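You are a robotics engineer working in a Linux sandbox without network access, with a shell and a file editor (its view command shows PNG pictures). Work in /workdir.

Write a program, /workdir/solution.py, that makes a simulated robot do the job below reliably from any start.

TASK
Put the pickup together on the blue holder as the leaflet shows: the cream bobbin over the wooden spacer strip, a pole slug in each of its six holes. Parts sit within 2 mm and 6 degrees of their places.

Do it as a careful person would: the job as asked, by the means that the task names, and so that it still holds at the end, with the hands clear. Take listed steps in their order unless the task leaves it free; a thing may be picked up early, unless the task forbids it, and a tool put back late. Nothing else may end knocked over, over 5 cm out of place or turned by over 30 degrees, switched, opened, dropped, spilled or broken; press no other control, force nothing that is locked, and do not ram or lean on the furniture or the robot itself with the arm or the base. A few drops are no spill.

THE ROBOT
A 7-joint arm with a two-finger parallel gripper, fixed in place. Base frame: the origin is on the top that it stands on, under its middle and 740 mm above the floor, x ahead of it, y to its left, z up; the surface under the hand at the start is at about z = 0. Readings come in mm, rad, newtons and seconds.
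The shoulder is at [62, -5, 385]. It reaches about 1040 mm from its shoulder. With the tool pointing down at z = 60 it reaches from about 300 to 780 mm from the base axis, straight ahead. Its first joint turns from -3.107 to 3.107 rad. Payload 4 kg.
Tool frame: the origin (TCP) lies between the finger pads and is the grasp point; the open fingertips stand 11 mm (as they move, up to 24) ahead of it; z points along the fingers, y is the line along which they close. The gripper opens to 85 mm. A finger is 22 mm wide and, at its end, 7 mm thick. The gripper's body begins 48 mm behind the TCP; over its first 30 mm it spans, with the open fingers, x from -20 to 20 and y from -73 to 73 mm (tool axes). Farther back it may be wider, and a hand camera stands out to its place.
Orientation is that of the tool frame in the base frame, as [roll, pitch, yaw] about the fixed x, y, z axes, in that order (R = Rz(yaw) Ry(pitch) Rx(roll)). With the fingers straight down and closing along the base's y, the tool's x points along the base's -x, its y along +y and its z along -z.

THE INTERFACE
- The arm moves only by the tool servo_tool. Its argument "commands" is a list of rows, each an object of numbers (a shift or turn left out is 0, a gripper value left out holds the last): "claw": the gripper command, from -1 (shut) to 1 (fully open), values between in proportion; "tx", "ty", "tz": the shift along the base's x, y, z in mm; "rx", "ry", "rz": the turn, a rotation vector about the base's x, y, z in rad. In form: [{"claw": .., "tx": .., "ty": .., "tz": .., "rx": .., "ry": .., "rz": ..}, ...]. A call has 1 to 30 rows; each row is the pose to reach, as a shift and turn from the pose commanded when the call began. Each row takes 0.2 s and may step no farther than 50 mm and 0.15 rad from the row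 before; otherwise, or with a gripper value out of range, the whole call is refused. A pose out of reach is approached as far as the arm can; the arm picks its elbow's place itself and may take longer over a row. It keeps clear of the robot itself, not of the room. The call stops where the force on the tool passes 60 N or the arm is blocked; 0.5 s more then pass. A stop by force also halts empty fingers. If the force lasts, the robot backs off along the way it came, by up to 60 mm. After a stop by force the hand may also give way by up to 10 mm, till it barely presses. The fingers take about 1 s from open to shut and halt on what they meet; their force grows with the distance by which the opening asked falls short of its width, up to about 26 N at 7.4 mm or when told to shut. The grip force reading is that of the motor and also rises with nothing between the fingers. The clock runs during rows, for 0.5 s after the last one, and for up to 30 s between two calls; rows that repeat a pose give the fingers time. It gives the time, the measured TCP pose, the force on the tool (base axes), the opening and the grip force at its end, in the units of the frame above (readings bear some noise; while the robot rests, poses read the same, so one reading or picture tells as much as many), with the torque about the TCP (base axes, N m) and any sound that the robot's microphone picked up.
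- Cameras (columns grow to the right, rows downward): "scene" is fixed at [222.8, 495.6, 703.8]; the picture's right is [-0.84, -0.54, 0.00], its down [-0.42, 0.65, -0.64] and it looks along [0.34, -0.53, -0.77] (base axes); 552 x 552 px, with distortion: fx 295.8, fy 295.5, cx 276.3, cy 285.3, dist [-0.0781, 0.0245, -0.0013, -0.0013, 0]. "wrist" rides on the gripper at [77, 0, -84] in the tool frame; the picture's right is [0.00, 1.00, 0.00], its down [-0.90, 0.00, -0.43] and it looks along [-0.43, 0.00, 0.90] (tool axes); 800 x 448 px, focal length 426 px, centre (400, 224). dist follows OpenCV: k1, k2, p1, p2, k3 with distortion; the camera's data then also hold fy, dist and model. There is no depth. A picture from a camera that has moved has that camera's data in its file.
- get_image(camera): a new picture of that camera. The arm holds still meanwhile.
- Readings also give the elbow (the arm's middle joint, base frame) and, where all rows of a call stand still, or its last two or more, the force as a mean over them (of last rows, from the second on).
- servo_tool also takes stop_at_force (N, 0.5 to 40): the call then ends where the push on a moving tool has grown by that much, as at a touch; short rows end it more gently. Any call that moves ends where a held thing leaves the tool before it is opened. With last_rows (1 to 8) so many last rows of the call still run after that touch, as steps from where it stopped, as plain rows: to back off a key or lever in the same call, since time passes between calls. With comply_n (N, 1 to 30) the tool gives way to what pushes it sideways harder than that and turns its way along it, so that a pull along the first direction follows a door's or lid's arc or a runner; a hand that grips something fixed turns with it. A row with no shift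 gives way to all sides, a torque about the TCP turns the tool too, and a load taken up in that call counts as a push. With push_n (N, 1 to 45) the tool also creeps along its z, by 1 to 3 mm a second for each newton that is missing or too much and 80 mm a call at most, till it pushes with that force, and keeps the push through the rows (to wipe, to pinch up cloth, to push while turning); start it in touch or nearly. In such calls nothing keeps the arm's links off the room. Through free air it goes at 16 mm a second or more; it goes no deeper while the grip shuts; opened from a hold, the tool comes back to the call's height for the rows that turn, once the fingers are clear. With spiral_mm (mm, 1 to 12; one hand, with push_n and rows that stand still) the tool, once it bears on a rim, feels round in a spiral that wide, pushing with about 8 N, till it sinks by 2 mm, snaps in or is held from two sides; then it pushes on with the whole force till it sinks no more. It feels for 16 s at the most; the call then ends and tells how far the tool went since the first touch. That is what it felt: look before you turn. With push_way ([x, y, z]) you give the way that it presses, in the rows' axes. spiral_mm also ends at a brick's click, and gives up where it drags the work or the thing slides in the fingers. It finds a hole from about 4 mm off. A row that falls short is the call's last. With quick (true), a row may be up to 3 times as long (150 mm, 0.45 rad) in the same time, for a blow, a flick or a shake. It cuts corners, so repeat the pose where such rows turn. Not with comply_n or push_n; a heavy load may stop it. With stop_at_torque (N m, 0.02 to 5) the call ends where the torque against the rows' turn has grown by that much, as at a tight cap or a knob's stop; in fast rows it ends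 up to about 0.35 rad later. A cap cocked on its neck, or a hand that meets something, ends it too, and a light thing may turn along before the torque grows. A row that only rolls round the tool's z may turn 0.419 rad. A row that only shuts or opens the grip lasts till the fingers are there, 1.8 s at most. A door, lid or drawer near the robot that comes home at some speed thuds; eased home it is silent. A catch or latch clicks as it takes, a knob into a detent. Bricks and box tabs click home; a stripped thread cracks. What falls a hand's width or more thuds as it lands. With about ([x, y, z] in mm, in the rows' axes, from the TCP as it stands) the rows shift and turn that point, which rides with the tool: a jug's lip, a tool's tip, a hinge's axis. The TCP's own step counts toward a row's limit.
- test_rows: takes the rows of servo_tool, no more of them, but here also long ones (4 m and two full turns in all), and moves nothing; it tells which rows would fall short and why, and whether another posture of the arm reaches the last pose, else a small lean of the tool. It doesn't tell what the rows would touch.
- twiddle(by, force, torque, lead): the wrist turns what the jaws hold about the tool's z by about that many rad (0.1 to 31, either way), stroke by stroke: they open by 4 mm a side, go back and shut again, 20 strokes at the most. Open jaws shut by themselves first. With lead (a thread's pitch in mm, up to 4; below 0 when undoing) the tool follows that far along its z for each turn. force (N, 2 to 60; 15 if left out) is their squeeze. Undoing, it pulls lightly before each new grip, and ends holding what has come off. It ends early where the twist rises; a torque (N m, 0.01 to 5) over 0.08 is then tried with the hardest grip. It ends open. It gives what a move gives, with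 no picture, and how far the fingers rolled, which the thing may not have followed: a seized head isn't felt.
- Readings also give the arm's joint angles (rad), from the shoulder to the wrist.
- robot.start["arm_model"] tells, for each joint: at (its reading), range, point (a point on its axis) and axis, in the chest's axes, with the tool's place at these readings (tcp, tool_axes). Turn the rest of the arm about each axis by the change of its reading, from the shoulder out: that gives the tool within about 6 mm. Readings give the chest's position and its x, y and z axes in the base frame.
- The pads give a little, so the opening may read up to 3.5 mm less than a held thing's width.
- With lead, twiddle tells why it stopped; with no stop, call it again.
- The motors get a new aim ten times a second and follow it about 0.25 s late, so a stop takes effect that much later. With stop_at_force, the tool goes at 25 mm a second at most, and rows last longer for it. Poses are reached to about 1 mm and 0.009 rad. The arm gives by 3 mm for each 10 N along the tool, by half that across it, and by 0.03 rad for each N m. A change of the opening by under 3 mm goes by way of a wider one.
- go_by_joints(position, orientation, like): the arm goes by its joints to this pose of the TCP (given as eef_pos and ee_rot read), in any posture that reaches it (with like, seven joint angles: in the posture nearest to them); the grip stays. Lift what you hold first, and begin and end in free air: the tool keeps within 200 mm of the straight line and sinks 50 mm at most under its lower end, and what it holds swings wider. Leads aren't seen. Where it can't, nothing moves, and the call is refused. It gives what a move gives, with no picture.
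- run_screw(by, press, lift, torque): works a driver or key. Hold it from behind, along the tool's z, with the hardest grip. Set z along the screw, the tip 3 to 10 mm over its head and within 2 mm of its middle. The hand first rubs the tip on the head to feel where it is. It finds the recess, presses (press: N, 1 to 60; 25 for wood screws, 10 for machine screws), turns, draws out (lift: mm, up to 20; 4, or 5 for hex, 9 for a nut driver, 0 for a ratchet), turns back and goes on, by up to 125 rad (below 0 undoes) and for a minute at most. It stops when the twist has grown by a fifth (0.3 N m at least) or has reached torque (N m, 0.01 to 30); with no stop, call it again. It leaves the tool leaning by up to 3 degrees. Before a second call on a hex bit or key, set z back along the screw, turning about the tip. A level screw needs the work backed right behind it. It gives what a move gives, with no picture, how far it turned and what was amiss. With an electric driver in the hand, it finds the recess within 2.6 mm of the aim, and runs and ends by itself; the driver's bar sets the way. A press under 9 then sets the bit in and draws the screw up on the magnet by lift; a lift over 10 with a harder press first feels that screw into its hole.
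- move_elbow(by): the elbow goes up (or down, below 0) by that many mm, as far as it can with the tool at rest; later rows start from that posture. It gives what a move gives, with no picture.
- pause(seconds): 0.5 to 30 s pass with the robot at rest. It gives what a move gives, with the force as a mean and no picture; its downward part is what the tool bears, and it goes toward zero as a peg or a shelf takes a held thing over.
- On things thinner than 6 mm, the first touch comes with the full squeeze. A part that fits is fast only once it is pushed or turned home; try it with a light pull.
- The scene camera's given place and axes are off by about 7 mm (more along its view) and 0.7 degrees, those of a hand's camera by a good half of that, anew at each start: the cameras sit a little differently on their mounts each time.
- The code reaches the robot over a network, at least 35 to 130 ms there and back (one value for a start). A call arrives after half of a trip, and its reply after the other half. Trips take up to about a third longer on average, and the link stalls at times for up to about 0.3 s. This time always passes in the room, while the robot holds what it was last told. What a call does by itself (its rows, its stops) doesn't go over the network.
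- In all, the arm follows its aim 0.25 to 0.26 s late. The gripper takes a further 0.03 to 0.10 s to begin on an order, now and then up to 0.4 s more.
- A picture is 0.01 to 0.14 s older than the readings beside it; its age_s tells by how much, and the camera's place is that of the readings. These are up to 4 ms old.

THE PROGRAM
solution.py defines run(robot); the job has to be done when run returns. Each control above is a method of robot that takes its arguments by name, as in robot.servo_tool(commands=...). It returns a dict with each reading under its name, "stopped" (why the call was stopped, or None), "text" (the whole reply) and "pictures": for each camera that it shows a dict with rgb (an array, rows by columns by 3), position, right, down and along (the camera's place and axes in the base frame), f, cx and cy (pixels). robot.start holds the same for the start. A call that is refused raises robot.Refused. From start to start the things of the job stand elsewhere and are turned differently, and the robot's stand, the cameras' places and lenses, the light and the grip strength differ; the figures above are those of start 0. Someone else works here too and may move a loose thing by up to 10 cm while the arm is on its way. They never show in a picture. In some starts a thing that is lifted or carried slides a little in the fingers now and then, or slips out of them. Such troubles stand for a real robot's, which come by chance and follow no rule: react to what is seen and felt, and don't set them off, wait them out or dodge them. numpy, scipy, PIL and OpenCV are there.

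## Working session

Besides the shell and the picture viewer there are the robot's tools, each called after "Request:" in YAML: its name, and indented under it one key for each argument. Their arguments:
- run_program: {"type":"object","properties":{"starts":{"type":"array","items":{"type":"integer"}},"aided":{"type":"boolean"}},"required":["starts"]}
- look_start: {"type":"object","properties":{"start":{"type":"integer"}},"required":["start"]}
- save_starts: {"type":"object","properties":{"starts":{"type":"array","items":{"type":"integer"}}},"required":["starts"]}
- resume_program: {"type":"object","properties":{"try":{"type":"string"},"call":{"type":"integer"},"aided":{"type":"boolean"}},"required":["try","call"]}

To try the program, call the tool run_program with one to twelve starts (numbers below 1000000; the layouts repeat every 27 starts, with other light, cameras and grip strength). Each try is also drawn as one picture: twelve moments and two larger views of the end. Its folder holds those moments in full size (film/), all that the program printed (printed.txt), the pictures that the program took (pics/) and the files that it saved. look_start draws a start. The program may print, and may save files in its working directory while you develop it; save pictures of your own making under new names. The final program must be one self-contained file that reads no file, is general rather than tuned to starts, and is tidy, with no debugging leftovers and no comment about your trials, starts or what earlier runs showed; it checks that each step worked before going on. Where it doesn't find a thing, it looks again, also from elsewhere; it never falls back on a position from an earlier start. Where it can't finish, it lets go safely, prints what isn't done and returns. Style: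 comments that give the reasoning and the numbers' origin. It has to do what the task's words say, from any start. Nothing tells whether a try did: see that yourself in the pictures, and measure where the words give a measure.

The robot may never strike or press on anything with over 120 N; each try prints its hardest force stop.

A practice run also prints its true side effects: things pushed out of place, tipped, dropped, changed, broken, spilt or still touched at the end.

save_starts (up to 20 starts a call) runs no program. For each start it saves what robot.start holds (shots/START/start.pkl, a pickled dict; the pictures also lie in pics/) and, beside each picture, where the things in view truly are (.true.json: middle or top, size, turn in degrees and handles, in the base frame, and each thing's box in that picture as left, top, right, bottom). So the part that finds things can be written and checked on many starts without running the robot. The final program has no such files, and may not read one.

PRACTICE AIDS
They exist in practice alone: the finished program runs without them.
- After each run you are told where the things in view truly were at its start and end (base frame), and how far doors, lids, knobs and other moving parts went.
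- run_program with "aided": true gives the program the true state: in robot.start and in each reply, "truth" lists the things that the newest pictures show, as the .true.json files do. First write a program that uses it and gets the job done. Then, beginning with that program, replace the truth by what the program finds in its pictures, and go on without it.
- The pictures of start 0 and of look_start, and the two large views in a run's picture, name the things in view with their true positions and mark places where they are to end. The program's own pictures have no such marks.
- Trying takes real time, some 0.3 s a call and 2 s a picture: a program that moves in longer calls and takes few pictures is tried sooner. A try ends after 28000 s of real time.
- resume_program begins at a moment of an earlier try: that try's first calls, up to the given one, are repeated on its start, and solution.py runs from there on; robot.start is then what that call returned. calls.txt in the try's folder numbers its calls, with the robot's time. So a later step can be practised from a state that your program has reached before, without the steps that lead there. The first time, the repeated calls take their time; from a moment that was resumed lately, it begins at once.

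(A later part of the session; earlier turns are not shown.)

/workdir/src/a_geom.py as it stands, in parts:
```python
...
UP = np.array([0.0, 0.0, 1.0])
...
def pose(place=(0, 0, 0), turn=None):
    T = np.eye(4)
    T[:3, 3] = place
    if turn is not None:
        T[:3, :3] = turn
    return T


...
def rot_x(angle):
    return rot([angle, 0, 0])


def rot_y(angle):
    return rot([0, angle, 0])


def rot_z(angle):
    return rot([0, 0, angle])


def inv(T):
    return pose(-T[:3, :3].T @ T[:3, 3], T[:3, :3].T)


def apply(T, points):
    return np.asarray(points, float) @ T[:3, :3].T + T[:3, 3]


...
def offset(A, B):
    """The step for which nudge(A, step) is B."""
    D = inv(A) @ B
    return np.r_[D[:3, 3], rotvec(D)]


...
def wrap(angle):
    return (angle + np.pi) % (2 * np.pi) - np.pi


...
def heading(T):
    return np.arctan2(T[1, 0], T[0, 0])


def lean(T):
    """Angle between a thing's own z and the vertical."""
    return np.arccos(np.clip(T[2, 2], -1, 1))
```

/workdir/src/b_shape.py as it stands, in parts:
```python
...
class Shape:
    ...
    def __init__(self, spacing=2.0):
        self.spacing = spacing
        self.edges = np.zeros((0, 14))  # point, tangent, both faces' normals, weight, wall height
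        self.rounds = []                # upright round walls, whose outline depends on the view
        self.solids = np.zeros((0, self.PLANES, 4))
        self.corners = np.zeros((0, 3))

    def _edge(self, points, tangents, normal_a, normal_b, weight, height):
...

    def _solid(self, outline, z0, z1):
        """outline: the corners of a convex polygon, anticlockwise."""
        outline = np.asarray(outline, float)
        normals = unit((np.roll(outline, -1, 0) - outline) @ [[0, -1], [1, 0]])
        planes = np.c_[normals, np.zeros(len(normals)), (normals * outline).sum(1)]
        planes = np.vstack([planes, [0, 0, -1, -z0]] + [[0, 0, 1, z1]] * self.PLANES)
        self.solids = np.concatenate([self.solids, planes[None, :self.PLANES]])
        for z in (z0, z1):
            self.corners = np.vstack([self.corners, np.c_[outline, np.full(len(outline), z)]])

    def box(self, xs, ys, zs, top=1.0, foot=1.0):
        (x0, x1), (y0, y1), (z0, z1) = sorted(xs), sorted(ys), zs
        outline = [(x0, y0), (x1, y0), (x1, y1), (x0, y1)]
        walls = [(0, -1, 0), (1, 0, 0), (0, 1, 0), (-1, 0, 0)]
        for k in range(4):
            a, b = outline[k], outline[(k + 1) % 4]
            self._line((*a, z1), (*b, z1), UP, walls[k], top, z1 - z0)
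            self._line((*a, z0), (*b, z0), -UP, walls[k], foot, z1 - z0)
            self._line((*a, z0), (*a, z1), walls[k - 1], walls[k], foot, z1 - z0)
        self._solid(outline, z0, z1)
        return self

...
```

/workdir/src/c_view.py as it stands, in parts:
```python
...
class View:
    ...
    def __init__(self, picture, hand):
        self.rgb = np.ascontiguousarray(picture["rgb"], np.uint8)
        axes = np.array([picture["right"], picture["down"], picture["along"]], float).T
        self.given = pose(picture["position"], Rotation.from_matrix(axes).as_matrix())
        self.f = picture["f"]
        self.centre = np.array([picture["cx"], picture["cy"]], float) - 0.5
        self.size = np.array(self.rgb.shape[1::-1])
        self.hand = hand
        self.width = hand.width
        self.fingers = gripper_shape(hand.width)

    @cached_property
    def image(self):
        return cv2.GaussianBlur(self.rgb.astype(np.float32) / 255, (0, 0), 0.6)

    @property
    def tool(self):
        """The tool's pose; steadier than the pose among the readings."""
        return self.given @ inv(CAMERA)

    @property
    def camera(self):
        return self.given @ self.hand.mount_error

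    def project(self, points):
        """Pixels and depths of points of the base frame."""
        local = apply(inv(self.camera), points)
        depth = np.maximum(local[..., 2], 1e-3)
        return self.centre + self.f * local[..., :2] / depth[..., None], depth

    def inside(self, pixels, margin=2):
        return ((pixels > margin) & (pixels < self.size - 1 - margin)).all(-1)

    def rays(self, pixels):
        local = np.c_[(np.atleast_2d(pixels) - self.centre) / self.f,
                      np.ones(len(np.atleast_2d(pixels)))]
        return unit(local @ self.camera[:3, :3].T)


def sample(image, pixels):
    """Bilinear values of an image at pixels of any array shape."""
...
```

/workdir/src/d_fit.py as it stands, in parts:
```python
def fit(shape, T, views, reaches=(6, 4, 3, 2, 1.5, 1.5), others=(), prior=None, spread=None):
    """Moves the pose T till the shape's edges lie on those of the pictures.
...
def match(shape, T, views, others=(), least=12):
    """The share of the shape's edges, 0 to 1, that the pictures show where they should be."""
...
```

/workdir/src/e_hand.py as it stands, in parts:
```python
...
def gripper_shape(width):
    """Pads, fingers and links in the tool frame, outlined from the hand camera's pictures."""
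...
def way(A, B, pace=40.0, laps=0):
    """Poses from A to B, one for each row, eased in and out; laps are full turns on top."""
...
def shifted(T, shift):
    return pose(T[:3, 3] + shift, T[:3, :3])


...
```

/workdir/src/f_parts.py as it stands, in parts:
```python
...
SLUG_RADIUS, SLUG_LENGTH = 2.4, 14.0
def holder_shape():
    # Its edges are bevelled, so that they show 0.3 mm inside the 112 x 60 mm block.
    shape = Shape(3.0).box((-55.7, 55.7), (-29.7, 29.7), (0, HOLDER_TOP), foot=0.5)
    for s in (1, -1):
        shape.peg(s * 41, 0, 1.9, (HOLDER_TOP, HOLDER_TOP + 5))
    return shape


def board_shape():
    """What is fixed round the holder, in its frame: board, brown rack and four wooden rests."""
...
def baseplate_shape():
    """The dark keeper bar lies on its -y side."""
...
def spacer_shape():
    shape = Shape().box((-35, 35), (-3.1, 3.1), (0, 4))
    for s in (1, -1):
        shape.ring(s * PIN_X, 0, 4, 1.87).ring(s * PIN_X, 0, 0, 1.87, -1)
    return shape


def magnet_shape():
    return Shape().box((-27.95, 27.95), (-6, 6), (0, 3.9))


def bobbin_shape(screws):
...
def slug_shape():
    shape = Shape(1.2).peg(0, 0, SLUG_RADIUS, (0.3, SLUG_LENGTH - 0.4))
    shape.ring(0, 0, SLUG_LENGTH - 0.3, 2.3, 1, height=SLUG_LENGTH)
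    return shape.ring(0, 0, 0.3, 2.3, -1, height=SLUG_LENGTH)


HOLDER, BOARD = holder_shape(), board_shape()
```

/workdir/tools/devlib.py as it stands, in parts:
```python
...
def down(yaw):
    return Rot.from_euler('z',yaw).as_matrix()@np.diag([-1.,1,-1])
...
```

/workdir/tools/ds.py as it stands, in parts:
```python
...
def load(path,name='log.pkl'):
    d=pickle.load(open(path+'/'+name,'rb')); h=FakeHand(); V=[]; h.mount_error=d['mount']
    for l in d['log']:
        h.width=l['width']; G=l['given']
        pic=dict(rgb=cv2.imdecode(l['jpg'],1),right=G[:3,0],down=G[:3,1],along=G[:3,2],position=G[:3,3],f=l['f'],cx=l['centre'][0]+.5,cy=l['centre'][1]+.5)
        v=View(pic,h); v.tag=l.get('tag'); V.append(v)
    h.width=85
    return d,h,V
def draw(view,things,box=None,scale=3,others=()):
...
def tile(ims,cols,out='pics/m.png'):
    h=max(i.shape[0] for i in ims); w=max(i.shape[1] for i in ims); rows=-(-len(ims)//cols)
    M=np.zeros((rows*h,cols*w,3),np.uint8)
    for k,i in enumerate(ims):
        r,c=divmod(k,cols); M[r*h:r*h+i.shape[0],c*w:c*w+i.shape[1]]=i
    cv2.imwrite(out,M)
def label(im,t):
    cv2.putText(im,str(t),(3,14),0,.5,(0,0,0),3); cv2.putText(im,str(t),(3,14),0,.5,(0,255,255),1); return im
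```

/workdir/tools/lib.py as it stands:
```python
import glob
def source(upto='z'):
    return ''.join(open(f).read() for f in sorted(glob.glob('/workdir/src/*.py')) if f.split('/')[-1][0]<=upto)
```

View /workdir/pics/m.png

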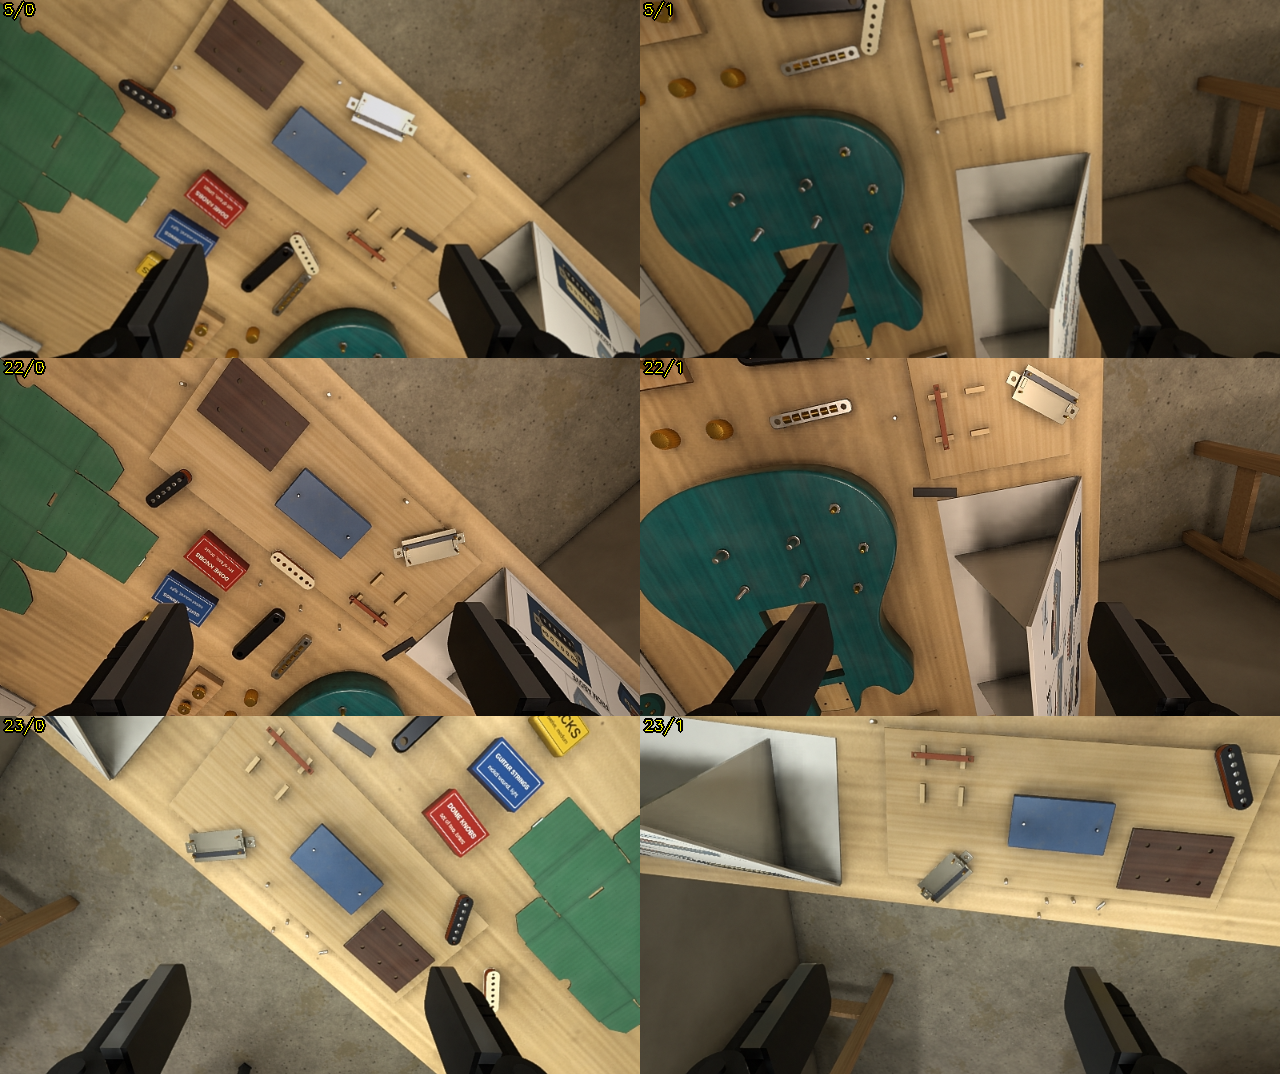

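```bash
cd /workdir; python3 - <<'EOF'
import re
p='src/b_shape.py'; s=open(p).read()
s=s.replace("""        self.corners = np.zeros((0, 3))
""","""        self.prisms = []                # the corners of each solid
""")
s=s.replace("""        for z in (z0, z1):
            self.corners = np.vstack([self.corners, np.c_[outline, np.full(len(outline), z)]])
""","""        self.prisms.append(np.array([(x, y, z) for z in (z0, z1) for x, y in outline]))
        return self

    @cached_property
    def corners(self):
        return np.vstack(self.prisms)
""")
s=s.replace("def _solid(","def prism(").replace("self._solid(","self.prism(")
s=s.replace('''        """outline: the corners of a convex polygon, anticlockwise."""''','''        """A solid without edges; outline: the corners of a convex polygon, anticlockwise."""''')
open(p,'w').write(s)
EOF
cat > src/i_terrain.py <<'EOF'


# ---------------------------------------------------------------------------------------------
# A height map of the bench, in the holder's frame, for the fingers to find their way down.
# ---------------------------------------------------------------------------------------------

FRONT_EDGE = -128.0   # of the bench, in the holder's y; beyond it the pictures show the floor


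def tints(image):
    """Red over green, green over blue, and green, as logarithms: shade leaves the first two."""
    red, green, blue = np.moveaxis(np.log(image + 0.03), -1, 0)
    return np.stack([red - green, green - blue, green], -1)


def within(values, low, high, soft):
    """1 between low and high, falling to 0 at soft beyond them."""
    return np.clip(1 + np.minimum(values - low, high - values) / soft, 0, 1)


class Terrain:
    """Knows the board by its model, and other things by where no bare bench is to be seen."""

    CORNER, SIZE = np.array([-340, -200]), (520, 760)   # cells of 1 mm: rows along y, columns x
    LEVELS = np.array([1.5, 4, 7, 10, 14, 18, 23, 30, 38, 46])

    def __init__(self, holder, views):
        self.holder = holder
        self.ground = np.zeros(self.SIZE, np.float32)
        for shape in (BOARD, HOLDER):
            self.stamp(self.ground, shape, holder)
        self.clutter = np.zeros(self.SIZE, np.float32)
        # Most of the board is bare, so that the median there is the tint of wood in this light.
        board = apply(holder, [(x, y, 0) for x in range(-200, 80, 10) for y in range(-85, 90, 10)])
        seen = [(view, view.project(board)[0]) for view in views]
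        self.wood = np.median(np.vstack([tints(sample(view.image, pixels[view.inside(pixels)]))
                                         for view, pixels in seen]), 0)
        self.carve(views, holder[:3, 3], 600)

    def cells(self, points):
        return apply(inv(self.holder), points)[..., :2] - self.CORNER

    def read(self, heights, points):
        return sample(heights, self.cells(points))

    def outline(self, points, grow=0.0):
        """The cells under the convex hull of points."""
        mask = np.zeros(self.SIZE, np.uint8)
        hull = cv2.convexHull(np.round(16 * self.cells(points)).astype(np.int32))
        cv2.fillConvexPoly(mask, hull, 1, shift=4)
        if grow:
            cv2.polylines(mask, [hull], True, 1, int(2 * grow), shift=4)
        return mask > 0

    def stamp(self, heights, shape, T):
        for corners in shape.prisms:
            corners = apply(T, corners)
            under = self.outline(corners)
            heights[under] = np.maximum(heights[under], corners[:, 2].max())

    def tinted(self, view):
        """The picture's tints, as they differ from the wood's."""
        return tints(cv2.GaussianBlur(view.image, (0, 0), 0.8)) - self.wood.astype(np.float32)

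    def bare(self, view):
        """For each pixel, from 0 to 1, how surely it shows wood, the flat mailer or the floor."""
        if view.bare is None:
            red, yellow, light = np.moveaxis(self.tinted(view), 2, 0)
            # Where the red channel is near its limit, it tells too little red.
            red = np.where(view.image[..., 0] > 0.9, np.maximum(red, 0), red)
            wood = (within(red, -0.04, 0.1, 0.03) * within(yellow, -0.06, 0.16, 0.04)
                    * within(light, -0.9, 1, 0.2))
            mailer = within(red, -1, -0.4, 0.1) * within(yellow, -0.15, 0.3, 0.05)
            view.bare = np.maximum(wood, mailer).astype(np.float32)
        return view.bare

    def carve(self, views, middle, radius):
        """A point in the air is free if some picture shows bare ground behind it.

        A thing stands on the ground, so that its height is that of the lowest free point.
        """
        rows, columns = np.mgrid[:self.SIZE[0]:2, :self.SIZE[1]:2]
        ground = self.ground[rows, columns]
        points = apply(self.holder, np.dstack([columns + self.CORNER[0], rows + self.CORNER[1],
                                               ground - self.holder[2, 3]]))
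        # The rack and the holder are not of wood, and only parts lie on them.
        todo = ((np.linalg.norm(points[..., :2] - middle[:2], axis=2) < radius)
                & (ground < self.holder[2, 3] + 1) & (rows + self.CORNER[1] > FRONT_EDGE))
        heights = np.full(todo.shape, np.nan, np.float32)
        for level in self.LEVELS:
            air = points[todo] + level * UP
            seen, free = np.zeros((2, len(air)))
            for view in views:
                pixels, depth = view.project(air)
                shown = view.inside(pixels) & (depth > 30)
                shown[shown] = sample(view.unhidden, pixels[shown]) > 0.5
                seen += shown
                free[shown] += sample(self.bare(view), pixels[shown])
            free = free > np.minimum(1.2, 0.35 * seen)
            if level == self.LEVELS[0]:
                heights[todo] = np.where(free, 0, np.where(seen >= 2, air[:, 2], np.nan))
                todo[todo] = ~free & (seen >= 2)
            else:
                heights[todo] = air[:, 2]
                todo[todo] = ~free
        heights = heights.repeat(2, 0).repeat(2, 1)
        self.clutter = np.where(np.isnan(heights), self.clutter, heights)
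EOF
python3 - <<'EOF'
p='/workdir/src/c_view.py'; s=open(p).read()
s=s.replace("""        self.fingers = gripper_shape(hand.width)
""","""        self.fingers = gripper_shape(hand.width)
        self.bare = None
""")
s=s.replace('''    @property
    def tool(self):''','''    @cached_property
    def unhidden(self):
        """1 where the fingers leave the picture free."""
        mask = np.ones(self.rgb.shape[:2], np.float32)
        for corners in self.fingers.prisms:
            hull = cv2.convexHull(self.project(apply(self.tool, corners))[0].astype(np.int32))
            cv2.polylines(cv2.fillConvexPoly(mask, hull, 0), [hull], True, 0, 9)
        return mask

    @property
    def tool(self):''')
open(p,'w').write(s)
EOF
cat > /tmp/t.py <<'EOF'
exec(open('/workdir/tools/ds.py').read())
ims=[]
for s in ('021_start5','021_start22','021_start23','014_start3'):
    d,h,V=load(f'runs/{s}'); V=[v for v in V if v.width>80]
    t=time.time(); T=Terrain(d['holder'],V); print(time.time()-t,T.wood)
    H=np.maximum(T.ground,T.clutter)
    im=cv2.applyColorMap((H*5).clip(0,255).astype(np.uint8),cv2.COLORMAP_TURBO)[::-1].copy()
    ims.append(label(im[40:470],s))
tile(ims,2)
EOF
python3 /tmp/t.py
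```

```text
1.0190143585205078 [ 0.2   0.4  -0.56]
0.8229861259460449 [ 0.26  0.4  -0.65]
0.6936862468719482 [ 0.13  0.32 -0.37]
0.7775442600250244 [ 0.15  0.37 -0.44]
```

View /workdir/pics/m.png

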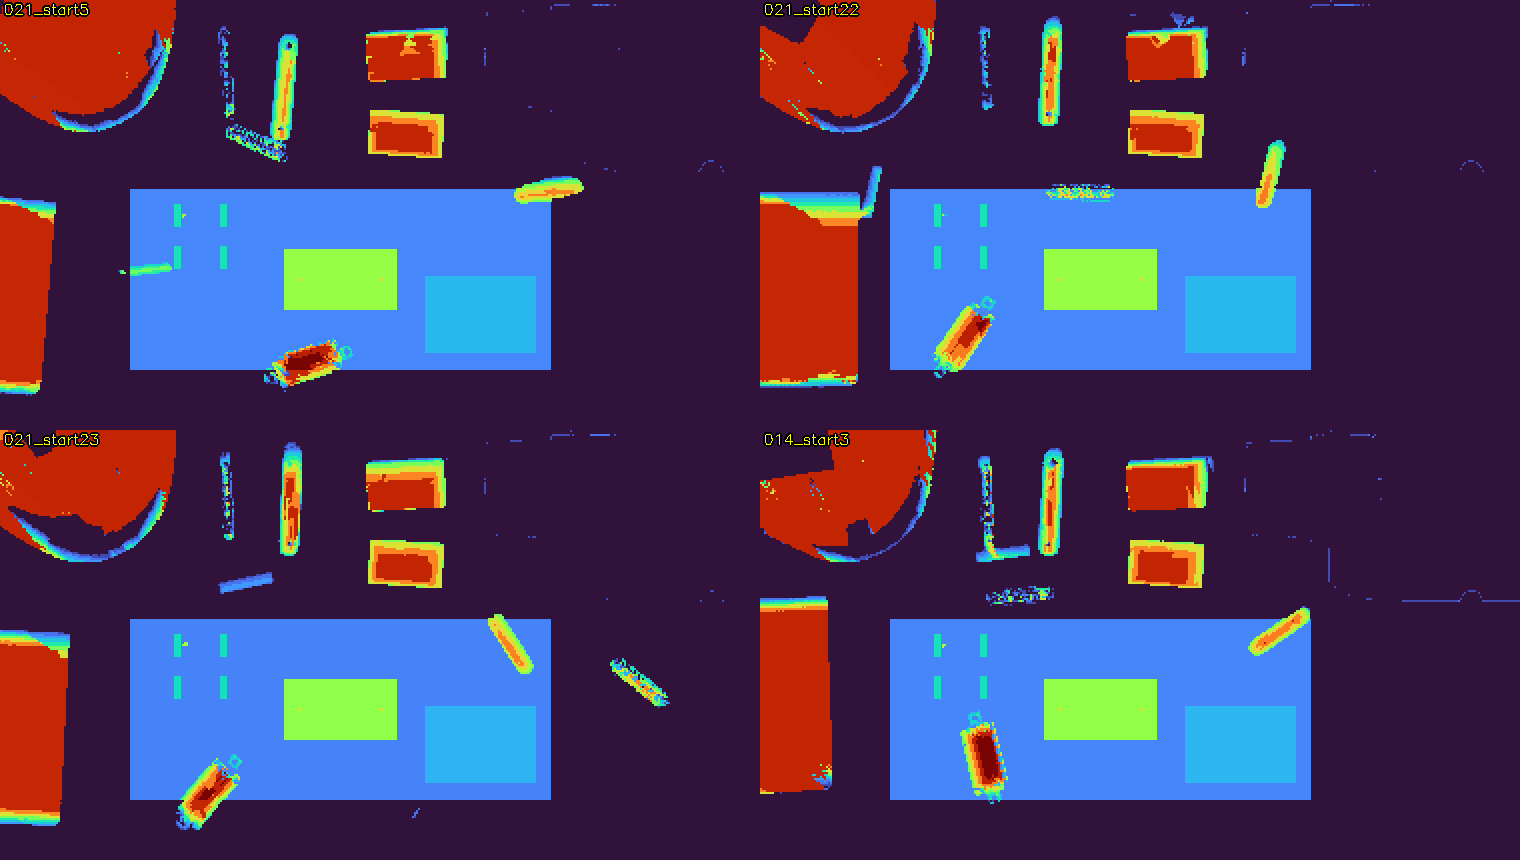

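```bash
cd /workdir; cat > /tmp/t.py <<'EOF'
exec(open('/workdir/tools/ds.py').read())
for s in ('021_start5','021_start22','021_start23','014_start3','013_start12','016_start57'):
    d,h,V=load(f'runs/{s}'); V=[v for v in V if v.width>80][:27]
    T=Terrain(d['holder'],V)
    for name,pts in (('mailer',[(x,y,-7) for x in range(230,330,4) for y in range(170,260,4)]),('guitar',[(x,y,36) for x in range(-300,-215,4) for y in range(185,260,4)]),('gside',[(x,y,10) for x in range(-270,-215,2) for y in range(150,175,2)])):
        P=apply(d['holder'],pts); L=[]
        for v in V:
            px,_=v.project(P); ok=v.inside(px); ok[ok]=sample(v.unhidden,px[ok])>.5
            L.append(sample(T.tinted(v),px[ok]))
        L=np.vstack(L); L=L[L[:,0]<-.35]; print(s,name,np.percentile(L,[2,10,50,90,98],axis=0).T.round(2).tolist())
EOF
python3 /tmp/t.py
```

```text
021_start5 mailer [[-0.65, -0.64, -0.61, -0.57, -0.54], [-0.06, -0.04, -0.03, -0.01, 0.0], [-0.57, -0.5, -0.33, -0.22, -0.17]]
021_start5 guitar [[-1.21, -1.13, -0.92, -0.54, -0.41], [-0.34, -0.34, -0.33, -0.31, -0.29], [-0.93, -0.85, -0.56, -0.44, -0.39]]
021_start5 gside [[-1.05, -0.95, -0.67, -0.43, -0.37], [-0.34, -0.33, -0.32, -0.16, -0.13], [-0.97, -0.91, -0.57, -0.38, -0.19]]
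021_start22 mailer [[-0.65, -0.65, -0.61, -0.57, -0.54], [-0.07, -0.05, -0.03, -0.01, -0.0], [-0.77, -0.56, -0.36, -0.29, -0.23]]
021_start22 guitar [[-1.2, -1.12, -0.91, -0.56, -0.4], [-0.34, -0.34, -0.32, -0.31, -0.29], [-0.78, -0.67, -0.52, -0.37, -0.32]]
021_start22 gside [[-1.02, -0.94, -0.68, -0.44, -0.37], [-0.34, -0.33, -0.32, -0.18, -0.15], [-0.92, -0.85, -0.43, -0.25, -0.07]]
021_start23 mailer [[-0.65, -0.64, -0.61, -0.57, -0.54], [-0.05, -0.04, -0.02, -0.0, 0.01], [-0.64, -0.5, -0.3, -0.2, -0.14]]
021_start23 guitar [[-1.26, -1.19, -1.01, -0.5, -0.4], [-0.36, -0.35, -0.34, -0.33, -0.32], [-0.69, -0.58, -0.47, -0.38, -0.34]]
021_start23 gside [[-1.09, -0.96, -0.6, -0.4, -0.36], [-0.35, -0.34, -0.3, -0.11, -0.09], [-0.99, -0.93, -0.62, -0.33, -0.09]]
014_start3 mailer [[-0.65, -0.64, -0.6, -0.56, -0.53], [-0.05, -0.04, -0.02, -0.0, 0.01], [-0.77, -0.59, -0.45, -0.36, -0.33]]
014_start3 guitar [[-1.23, -1.17, -1.0, -0.84, -0.72], [-0.36, -0.36, -0.35, -0.34, -0.31], [-0.63, -0.53, -0.42, -0.36, -0.32]]
014_start3 gside [[-1.05, -0.95, -0.68, -0.45, -0.39], [-0.35, -0.35, -0.34, -0.14, -0.12], [-0.99, -0.91, -0.47, -0.3, -0.18]]
013_start12 mailer [[-0.63, -0.62, -0.58, -0.54, -0.51], [-0.05, -0.03, -0.01, 0.0, 0.01], [-0.73, -0.49, -0.37, -0.29, -0.18]]
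013_start12 guitar [[-1.16, -1.09, -0.95, -0.68, -0.47], [-0.35, -0.34, -0.33, -0.33, -0.28], [-0.61, -0.49, -0.39, -0.27, -0.16]]
013_start12 gside [[-1.02, -0.9, -0.66, -0.43, -0.38], [-0.34, -0.33, -0.33, -0.14, -0.11], [-0.92, -0.84, -0.35, -0.21, -0.1]]
016_start57 mailer [[-0.65, -0.64, -0.61, -0.56, -0.53], [-0.04, -0.03, -0.01, 0.01, 0.02], [-0.59, -0.48, -0.37, -0.29, -0.25]]
016_start57 guitar [[-1.2, -1.13, -0.98, -0.82, -0.73], [-0.34, -0.34, -0.33, -0.32, -0.32], [-0.56, -0.49, -0.42, -0.36, -0.28]]
016_start57 gside [[-1.05, -0.92, -0.68, -0.46, -0.39], [-0.34, -0.33, -0.32, -0.15, -0.12], [-0.95, -0.88, -0.43, -0.28, -0.18]]
```

```bash
cd /workdir; python3 - <<'EOF'
p='/workdir/src/i_terrain.py'; s=open(p).read()
s=s.replace("mailer = within(red, -1, -0.4, 0.1) * within(yellow, -0.15, 0.3, 0.05)","mailer = within(red, -0.7, -0.48, 0.06) * within(yellow, -0.06, 0.05, 0.03)")
open(p,'w').write(s)
EOF
cat >> tools/ds.py <<'EOF'
SH={'pickup baseplate':(baseplate_shape(),22),'spacer strip':(spacer_shape(),4),'bar magnet':(magnet_shape(),4),'black bobbin':(bobbin_shape(True),12),'cream bobbin':(bobbin_shape(False),12),'pole slug':(slug_shape(),14)}
def first_truth(d):
    out=[]
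    for t in d['truth']:
        if t['name'] in SH and not any(o['name']==t['name'] and (t['name']!='pole slug' or np.linalg.norm(np.subtract(o['centre'],t['centre']))<4 or sum(q['name']=='pole slug' for q in out)>=6) for o in out): out.append(t)
    return out
EOF
cat > /tmp/t.py <<'EOF'
exec(open('/workdir/tools/ds.py').read())
from collections import defaultdict
S=defaultdict(list)
PTS={'pickup baseplate':[(x,y,10) for x in range(-24,25,4) for y in (-16,-2,3,8,14)],'spacer strip':[(x,y,4) for x in range(-24,25,4) for y in (-1,1)],'bar magnet':[(x,y,4) for x in range(-24,25,4) for y in (-3,0,3)],'black bobbin':[(x,y,12) for x in range(-24,25,4) for y in (-6,6)],'cream bobbin':[(x,y,12) for x in range(-24,25,4) for y in (-6,6)],'pole slug':[(0,0,14)]}
for s in ('021_start5','021_start22','021_start23','021_start0','014_start3','013_start12','013_start1','013_start4','016_start57','016_start30'):
    d,h,V=load(f'runs/{s}'); V=[v for v in V if v.width>80][:25]
    T=Terrain(d['holder'],V)
    for t in first_truth(d):
        if 5<t['tilt']<170: continue
        sh,hg=SH[t['name']]; P=pose(np.array(t['centre'])-[0,0,hg/2],rot_z(np.radians(t['yaw'])))
        for v in V:
            px,dep=v.project(apply(P,PTS[t['name']])); ok=v.inside(px)&(dep<330); ok[ok]=sample(v.unhidden,px[ok])>.5
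            S[t['name']].append(sample(T.tinted(v),px[ok]))
for k,L in S.items():
    L=np.vstack(L); print(k,len(L)); print(np.percentile(L,[2,10,25,50,75,90,98],axis=0).T.round(2))
EOF
python3 /tmp/t.py
```

```text
pickup baseplate 3601
[[-0.2  -0.18 -0.15 -0.11 -0.08 -0.06 -0.03]
 [-0.39 -0.33 -0.21 -0.17 -0.14 -0.11 -0.08]
 [-1.07 -0.8  -0.19  0.16  0.36  0.43  0.52]]
bar magnet 2863
[[-0.17 -0.13 -0.12 -0.1  -0.09 -0.07 -0.05]
 [-0.33 -0.29 -0.28 -0.27 -0.25 -0.23 -0.18]
 [-1.63 -1.18 -1.06 -0.93 -0.72 -0.57 -0.39]]
spacer strip 2468
[[ 0.31  0.35  0.38  0.41  0.43  0.46  0.48]
 [-0.08 -0.03  0.    0.04  0.08  0.1   0.14]
 [-0.92 -0.79 -0.68 -0.57 -0.48 -0.42 -0.34]]
black bobbin 2121
[[-0.16 -0.15 -0.14 -0.13 -0.12 -0.1  -0.08]
 [-0.35 -0.33 -0.32 -0.3  -0.29 -0.27 -0.23]
 [-1.9  -1.7  -1.57 -1.29 -0.98 -0.74 -0.58]]
cream bobbin 2078
[[-0.26 -0.17 -0.15 -0.1  -0.09 -0.08 -0.07]
 [-0.3  -0.19 -0.16 -0.13 -0.11 -0.08 -0.06]
 [-0.21  0.    0.25  0.36  0.42  0.47  0.49]]
pole slug 455
[[-0.2  -0.17 -0.14 -0.1  -0.06 -0.03  0.01]
 [-0.39 -0.35 -0.29 -0.22 -0.15 -0.08 -0.01]
 [-0.61 -0.43 -0.26  0.01  0.33  0.43  0.5 ]]
```

```bash
cd /workdir; python3 - <<'EOF'
p='/workdir/src/b_shape.py'; s=open(p).read()
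s=s.replace('''    @cached_property
    def corners(self):
        return np.vstack(self.prisms)
''','''    @cached_property
    def skin(self):
        """Points about 1 mm apart along the edges of the solids."""
        lines = []
        for corners in self.prisms:
            low, high = np.split(corners, 2)
            for a, b in zip(np.vstack([low, high, low]),
                            np.vstack([np.roll(low, 1, 0), np.roll(high, 1, 0), high])):
                lines.append(np.linspace(a, b, int(np.linalg.norm(b - a)) + 1, endpoint=False))
        return np.vstack(lines)
''')
open(p,'w').write(s)
p='/workdir/src/f_parts.py'; s=open(p).read()
s=s.replace('''HOLDER, BOARD = holder_shape(), board_shape()
''','''class Kind:
    """What there is to know about a sort of part.

    tints: ranges of the colours it shows, as they differ from the wood's (see tints()).
    turns: the turns after which it is the same part. entry: how far it slides down into its
    seat. drop: from how high over its seat it may be let go, being guided the rest of the way.
    """

    def __init__(self, name, shape, size, tints, turns, entry, drop):
        self.name, self.shape, self.size, self.tints = name, shape, np.array(size), tints
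        self.turns = [pose(self.middle - R @ self.middle, R) for R in turns]
        self.entry, self.drop = entry, drop

    @property
    def middle(self):
        return self.size[2] / 2 * UP


GREY = ((-0.3, -0.05), (-0.5, -0.09), (-1.2, 1))
DARK = ((-0.3, -0.03), (-0.5, -0.2), (-3, -0.5))
CREAM = ((-0.3, -0.06), (-0.3, -0.07), (0, 1))
RED_WOOD = ((0.3, 0.52), (-0.08, 0.15), (-1.1, -0.2))
COPPER = ((0.3, 1.2), (0.1, 1), (-2, 0.2))
END_FOR_END = [np.eye(3), rot_z(np.pi)]
ANY_WAY = END_FOR_END + [rot_x(np.pi), rot_y(np.pi)]

HOLDER, BOARD = holder_shape(), board_shape()
BASEPLATE = Kind("baseplate", baseplate_shape(), (76, 38, 10), [GREY], [np.eye(3)], 6, 1.5)
SPACER = Kind("spacer strip", spacer_shape(), (70, 6.2, 4), [RED_WOOD], ANY_WAY, 12, 2)
MAGNET = Kind("magnet", magnet_shape(), (56, 12, 3.9), [DARK], ANY_WAY, 4, 4.2)
BLACK = Kind("black bobbin", bobbin_shape(True), (70, 18.5, 12), [DARK, COPPER], END_FOR_END, 8, 2)
WHITE = Kind("cream bobbin", bobbin_shape(False), (70, 18.5, 12), [CREAM, COPPER], ANY_WAY, 8, 6.5)
SLUG = Kind("pole slug", slug_shape(), (4.8, 4.8, SLUG_LENGTH), [GREY],
            [np.eye(3), rot_x(np.pi)], 12, 7)
''')
open(p,'w').write(s)
p='/workdir/src/i_terrain.py'; s=open(p).read()
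s=s.replace('''        self.clutter = np.zeros(self.SIZE, np.float32)
''','''        self.clutter = np.zeros(self.SIZE, np.float32)
        rows, columns = np.mgrid[:self.SIZE[0]:2, :self.SIZE[1]:2]
        self.grid = apply(holder, np.dstack([columns + self.CORNER[0], rows + self.CORNER[1],
                                             self.ground[::2, ::2] - holder[2, 3]]))
        self.on_bench = rows + self.CORNER[1] > FRONT_EDGE
''')
a=s.index('        rows, columns = np.mgrid[:self.SIZE[0]:2, :self.SIZE[1]:2]\n        ground = self.ground[rows')
s=s[:a]+'''        # The rack and the holder are not of wood, and only parts lie on them.
        todo = ((np.linalg.norm(self.grid[..., :2] - middle[:2], axis=2) < radius)
                & (self.grid[..., 2] < self.holder[2, 3] + 1) & self.on_bench)
        heights = np.full(todo.shape, np.nan, np.float32)
        for level in self.LEVELS:
            air = self.grid[todo] + level * UP
            free, seen = gather(views, self.bare, air)
            free = free > np.minimum(1.2, 0.35 * seen)
            if level == self.LEVELS[0]:
                heights[todo] = np.where(free, 0, np.where(seen >= 2, air[:, 2], np.nan))
                todo[todo] = ~free & (seen >= 2)
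            else:
                heights[todo] = air[:, 2]
                todo[todo] = ~free
        heights = np.where(np.isnan(heights), self.clutter[::2, ::2], heights)
        # Shiny things mirror the wood here and there, which leaves holes in them.
        self.clutter = ndimage.grey_closing(heights, 3).repeat(2, 0).repeat(2, 1)

    def settle(self, shape, T):
        """T raised or lowered till the shape rests on the ground."""
        points = apply(T, shape.skin)
        return shifted(T, (self.read(self.ground, points) - points[:, 2]).max() * UP)
'''
s=s.replace('''class Terrain:''','''def gather(views, image_of, points):
    """Sums images of the views at points; gives the sums and how many views show each point."""
    total, seen = np.zeros((2, *points.shape[:-1]), np.float32)
    for view in views:
        pixels, shown = view.shows(points)
        if shown.any():
            total[shown] += sample(image_of(view), pixels[shown])
            seen += shown
    return total, seen


class Terrain:''')
open(p,'w').write(s)
p='/workdir/src/c_view.py'; s=open(p).read()
s=s.replace('''    def rays(self, pixels):''','''    def shows(self, points):
        """Pixels of points, and whether each is in the picture and clear of the fingers."""
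        pixels, depth = self.project(points)
        shown = self.inside(pixels) & (depth > 30)
        shown[shown] = sample(self.unhidden, pixels[shown]) > 0.5
        return pixels, shown

    def rays(self, pixels):''')
open(p,'w').write(s)
EOF
cat > src/j_search.py <<'EOF'


# ---------------------------------------------------------------------------------------------
# Finding parts: their colour tells where to try, their edges in several pictures decide.
# ---------------------------------------------------------------------------------------------

class Part:
    def __init__(self, kind, T, score):
        self.kind, self.pose, self.score = kind, T, score
        self.seated = False

    @property
    def middle(self):
        return apply(self.pose, self.kind.middle)

    @property
    def solid(self):
        return self.kind.shape, self.pose


def coloured(terrain, kind, view):
    """For each pixel, from 0 to 1, how well its colour suits the kind."""
    tinted = terrain.tinted(view)
    return np.max([np.prod([within(tinted[..., k], *ranges[k], soft)
                            for k, soft in enumerate((0.03, 0.04, 0.15))], 0)
                   for ranges in kind.tints], 0)


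def best_views(views, point, count):
    """The nearest of the views that show a point."""
    showing = [view for view in views if view.shows(point[None])[1][0]]
    return sorted(showing, key=lambda view: np.linalg.norm(view.camera[:3, 3] - point))[:count]


def peaks(score, count, apart, least):
    """Row and column of the highest peaks that are so many cells apart."""
    score = score.copy()
    for _ in range(count):
        row, column = np.unravel_index(score.argmax(), score.shape)
        if score[row, column] < least:
            return
        yield row, column
        cv2.circle(score, (int(column), int(row)), apart, -1, -1)


def open_cells(terrain, parts, grow):
    """The cells of the bench that no known part covers."""
    free = terrain.on_bench.copy()
    for part in parts:
        free &= ~terrain.outline(apply(part.pose, part.kind.shape.skin), grow)[::2, ::2]
    return free


def likely_poses(terrain, kind, views, parts):
    """Level poses in which a patch of the kind's colour has the kind's size, the best first."""
    length, width, height = kind.size
    # A long part rests on the highest ground under it.
    points = terrain.grid.copy()
    points[..., 2] = ndimage.maximum_filter(points[..., 2], 12) + height
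    votes, seen = gather(views, lambda view: coloured(terrain, kind, view), points)
    votes = votes / np.maximum(seen, 1.5) * open_cells(terrain, parts, 1)
    y, x = np.mgrid[-50:51:2, -50:51:2]
    yaws, scores = np.arange(36) * np.pi / 36, []
    for yaw in yaws:
        beyond = np.maximum(np.abs(x * np.cos(yaw) + y * np.sin(yaw)) - length / 2,
                            np.abs(y * np.cos(yaw) - x * np.sin(yaw)) - width / 2)
        inside, around = np.clip(0.5 - beyond / 2, 0, 1), (beyond > 2) & (beyond < 7)
        scores.append(cv2.filter2D(votes, -1, inside / inside.sum() - around / around.sum()))
    for row, column in peaks(np.max(scores, 0), 6, 12, 0.1):
        yaw = yaws[np.argmax([score[row, column] for score in scores])]
        yield pose(points[row, column] - height * UP, rot_z(heading(terrain.holder) + yaw))


def attitudes(terrain, kind, T):
    """Poses about a level one: as it is, then leaning on something, on its side or upside down."""
    middle = apply(T, kind.middle)
    for roll, pitch in ((0, 0), (0, 0.15), (0, -0.15), (0.4, 0), (-0.4, 0), (0.3, 0.25),
                        (0.3, -0.25), (-0.3, 0.25), (-0.3, -0.25), (0.9, 0), (-0.9, 0),
                        (1.57, 0), (-1.57, 0), (3.14, 0)):
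        for yaw in (0, np.pi) if len(kind.turns) == 1 else (0,):
            R = T[:3, :3] @ rot_z(yaw) @ rot_y(pitch) @ rot_x(roll)
            yield terrain.settle(kind.shape, pose(middle - R @ kind.middle, R))


def likeness(terrain, kind, T, views, others):
    """From 0 to 1, how well edges and colours bear out that a part of the kind is at T."""
    inner = apply(T, kind.middle + kind.size * np.array(
        [(x, y, z) for x in np.linspace(-0.4, 0.4, 11) for y in (-0.3, 0.3) for z in (0, 0.4)]))
    votes, seen = gather(views, lambda view: coloured(terrain, kind, view), inner)
    return match(kind.shape, T, views, others) * min(1, 0.2 + votes.sum() / max(seen.sum(), 1))


def fit_any_way(terrain, kind, T, views, others):
    """The best pose near T, and its likeness."""
    shape, few, tries = kind.shape, views[:3], []
    for start in [T, *attitudes(terrain, kind, T)]:
        found = fit(shape, start, few, (9, 7, 5, 3, 2), others)
        tries.append((match(shape, found, few, others), found))
        if len(tries) >= 3 and max(score for score, _ in tries) > 0.62:
            break
    tries.sort(key=lambda t: -t[0])
    poses = [fit(shape, found, views, (4, 3, 2, 2, 1.5, 1.5), others) for _, found in tries[:3]]
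    T = max(poses, key=lambda found: match(shape, found, views, others))
    return T, likeness(terrain, kind, T, views, others)


def find_part(terrain, kind, views, parts):
    """The best of the places where a long part may be, or None."""
    best = None
    for T in likely_poses(terrain, kind, views, parts):
        near = best_views(views, apply(T, kind.middle), 6)
        others = [part.solid for part in parts if np.linalg.norm(part.middle - T[:3, 3]) < 90]
        part = Part(kind, *fit_any_way(terrain, kind, T, near, others))
        if part.score > (best.score if best else 0.3):
            best = part
        if part.score > 0.55:
            break
    return best
EOF
cat > /tmp/det.py <<'EOF'
exec(open('/workdir/tools/ds.py').read())
K={'pickup baseplate':BASEPLATE,'black bobbin':BLACK,'cream bobbin':WHITE,'spacer strip':SPACER,'bar magnet':MAGNET}
for s in sys.argv[1:]:
    d,h,V=load(f'runs/{s}'); V=[v for v in V if v.width>80][:27]
    T=Terrain(d['holder'],V); parts=[]; tr=first_truth(d); out=[]; t0=time.time()
    for n,k in K.items():
        p=find_part(T,k,V,parts); t=[t for t in tr if t['name']==n][0]
        if p is None: out.append(f'{n[:6]} NONE tilt {t["tilt"]}'); continue
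        parts.append(p); c=apply(p.pose,[0,0,SH[n][1]/2]); e=np.linalg.norm(c-t['centre']); dy=np.degrees(wrap((heading(p.pose)-np.radians(t['yaw']))*(1 if k is BASEPLATE else 2)))
        out.append(f'{n[:5]} {p.score:.2f}'+(f' t{np.degrees(lean(p.pose)):.0f}/{t["tilt"]}' if t['tilt'] or lean(p.pose)>.04 else '')+(f' ERR {e:.1f} {dy:.0f}' if e>1.5 or abs(dy)>4 else ''))
    print(s,f'{time.time()-t0:.0f}s',' | '.join(out),flush=True)
EOF
python3 /tmp/det.py 021_start5 021_start22 021_start23 021_start0 014_start3 013_start12 013_start1 013_start4
```

```text
021_start5 18s picku 0.43 ERR 3.1 0 | black 0.68 | cream 0.76 | space 0.66 | bar m 0.68 t8/0
021_start22 8s picku 0.68 | black 0.73 t11/11 | cream 0.71 | space 0.78 t2/0 | bar m 0.79 t4/180
021_start23 7s picku 0.67 t6/6 | black 0.69 | cream 0.79 | space 0.77 | bar m 0.84 t16/0
021_start0 7s picku 0.57 t6/6 | black 0.74 | cream 0.80 | space 0.74 | bar m 0.78
014_start3 7s picku 0.64 | black 0.70 | cream 0.80 | space 0.65 | bar m 0.74
013_start12 6s picku 0.74 t6/6 | black 0.74 | cream 0.74 | space 0.72 t5/0 | bar m 0.89
013_start1 19s picku 0.44 t4/3 | black 0.70 | cream 0.72 t11/12 | space 0.45 t4/0 | bar m 0.67 t4/0
013_start4 17s picku 0.33 t180/3 ERR 149.8 -92 | black 0.74 t3/3 | cream 0.76 t3/0 | space 0.74 | bar m 0.72 t13/10
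```

```bash
cd /workdir; cat > /tmp/t.py <<'EOF'
exec(open('/workdir/tools/ds.py').read())
ims=[]
for s in ('021_start5','013_start4','013_start1'):
    d,h,V=load(f'runs/{s}'); V=[v for v in V if v.width>80][:27]
    T=Terrain(d['holder'],V); t=[t for t in first_truth(d) if 'base' in t['name']][0]
    print(t['centre'],t['yaw'],t['tilt'],[(P[:3,3].round(),np.degrees(heading(P)).round()) for P in likely_poses(T,BASEPLATE,V,[])])
    P=pose(np.array(t['centre'])-[0,0,11],rot_z(np.radians(t['yaw'])))
    near=best_views(V,P[:3,3],6); Q=fit(BASEPLATE.shape,P,near,(4,3,2,2,1.5,1.5)); print(offset(P,Q),match(BASEPLATE.shape,Q,near),likeness(T,BASEPLATE,Q,near,[]))
    for v in near[:4]: ims.append(draw(v,[(BASEPLATE.shape,Q)],(v.project(P[:3,3])[0],(190,170)),2))
tile(ims,4)
EOF
python3 /tmp/t.py
```

```text
[503.0, 480.0, 20.0] 16.0 0 [(array([506., 481.,   9.]), np.float64(-165.0)), (array([482., 475.,   9.]), np.float64(-165.0)), (array([770., 353.,  -0.]), np.float64(-95.0)), (array([788., 335.,  -0.]), np.float64(-180.0)), (array([556., 251.,   0.]), np.float64(-20.0)), (array([780., 473.,  -0.]), np.float64(-100.0))]
[-0.03  0.16 -0.18 -0.01  0.    0.  ] 0.6251572401593284 0.6251572401593284
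[484.0, -71.0, 11.0] 140.0 3 [(array([91., 29.,  0.]), np.float64(-80.0)), (array([487., -70.,   9.]), np.float64(140.0)), (array([ 612., -138.,   -0.]), np.float64(-135.0)), (array([692., -51.,  -0.]), np.float64(-135.0)), (array([ 613., -164.,   -0.]), np.float64(135.0)), (array([621., -15.,   9.]), np.float64(-145.0))]
[ 0.62 -0.65 -0.07 -0.06  0.   -0.  ] 0.6734646093082148 0.6707639213365247
[636.0, 495.0, 11.0] -3.0 3 [(array([638., 495.,   9.]), np.float64(180.0)), (array([614., 497.,   0.]), np.float64(-5.0)), (array([758., 471.,  -0.]), np.float64(-5.0)), (array([728., 337.,  -0.]), np.float64(-95.0)), (array([738., 453.,  -0.]), np.float64(-95.0)), (array([746., 317.,  -0.]), np.float64(-5.0))]
[ 0.64 -0.29 -0.35 -0.06 -0.01 -0.01] 0.45200051084987125 0.45200051084987125
```

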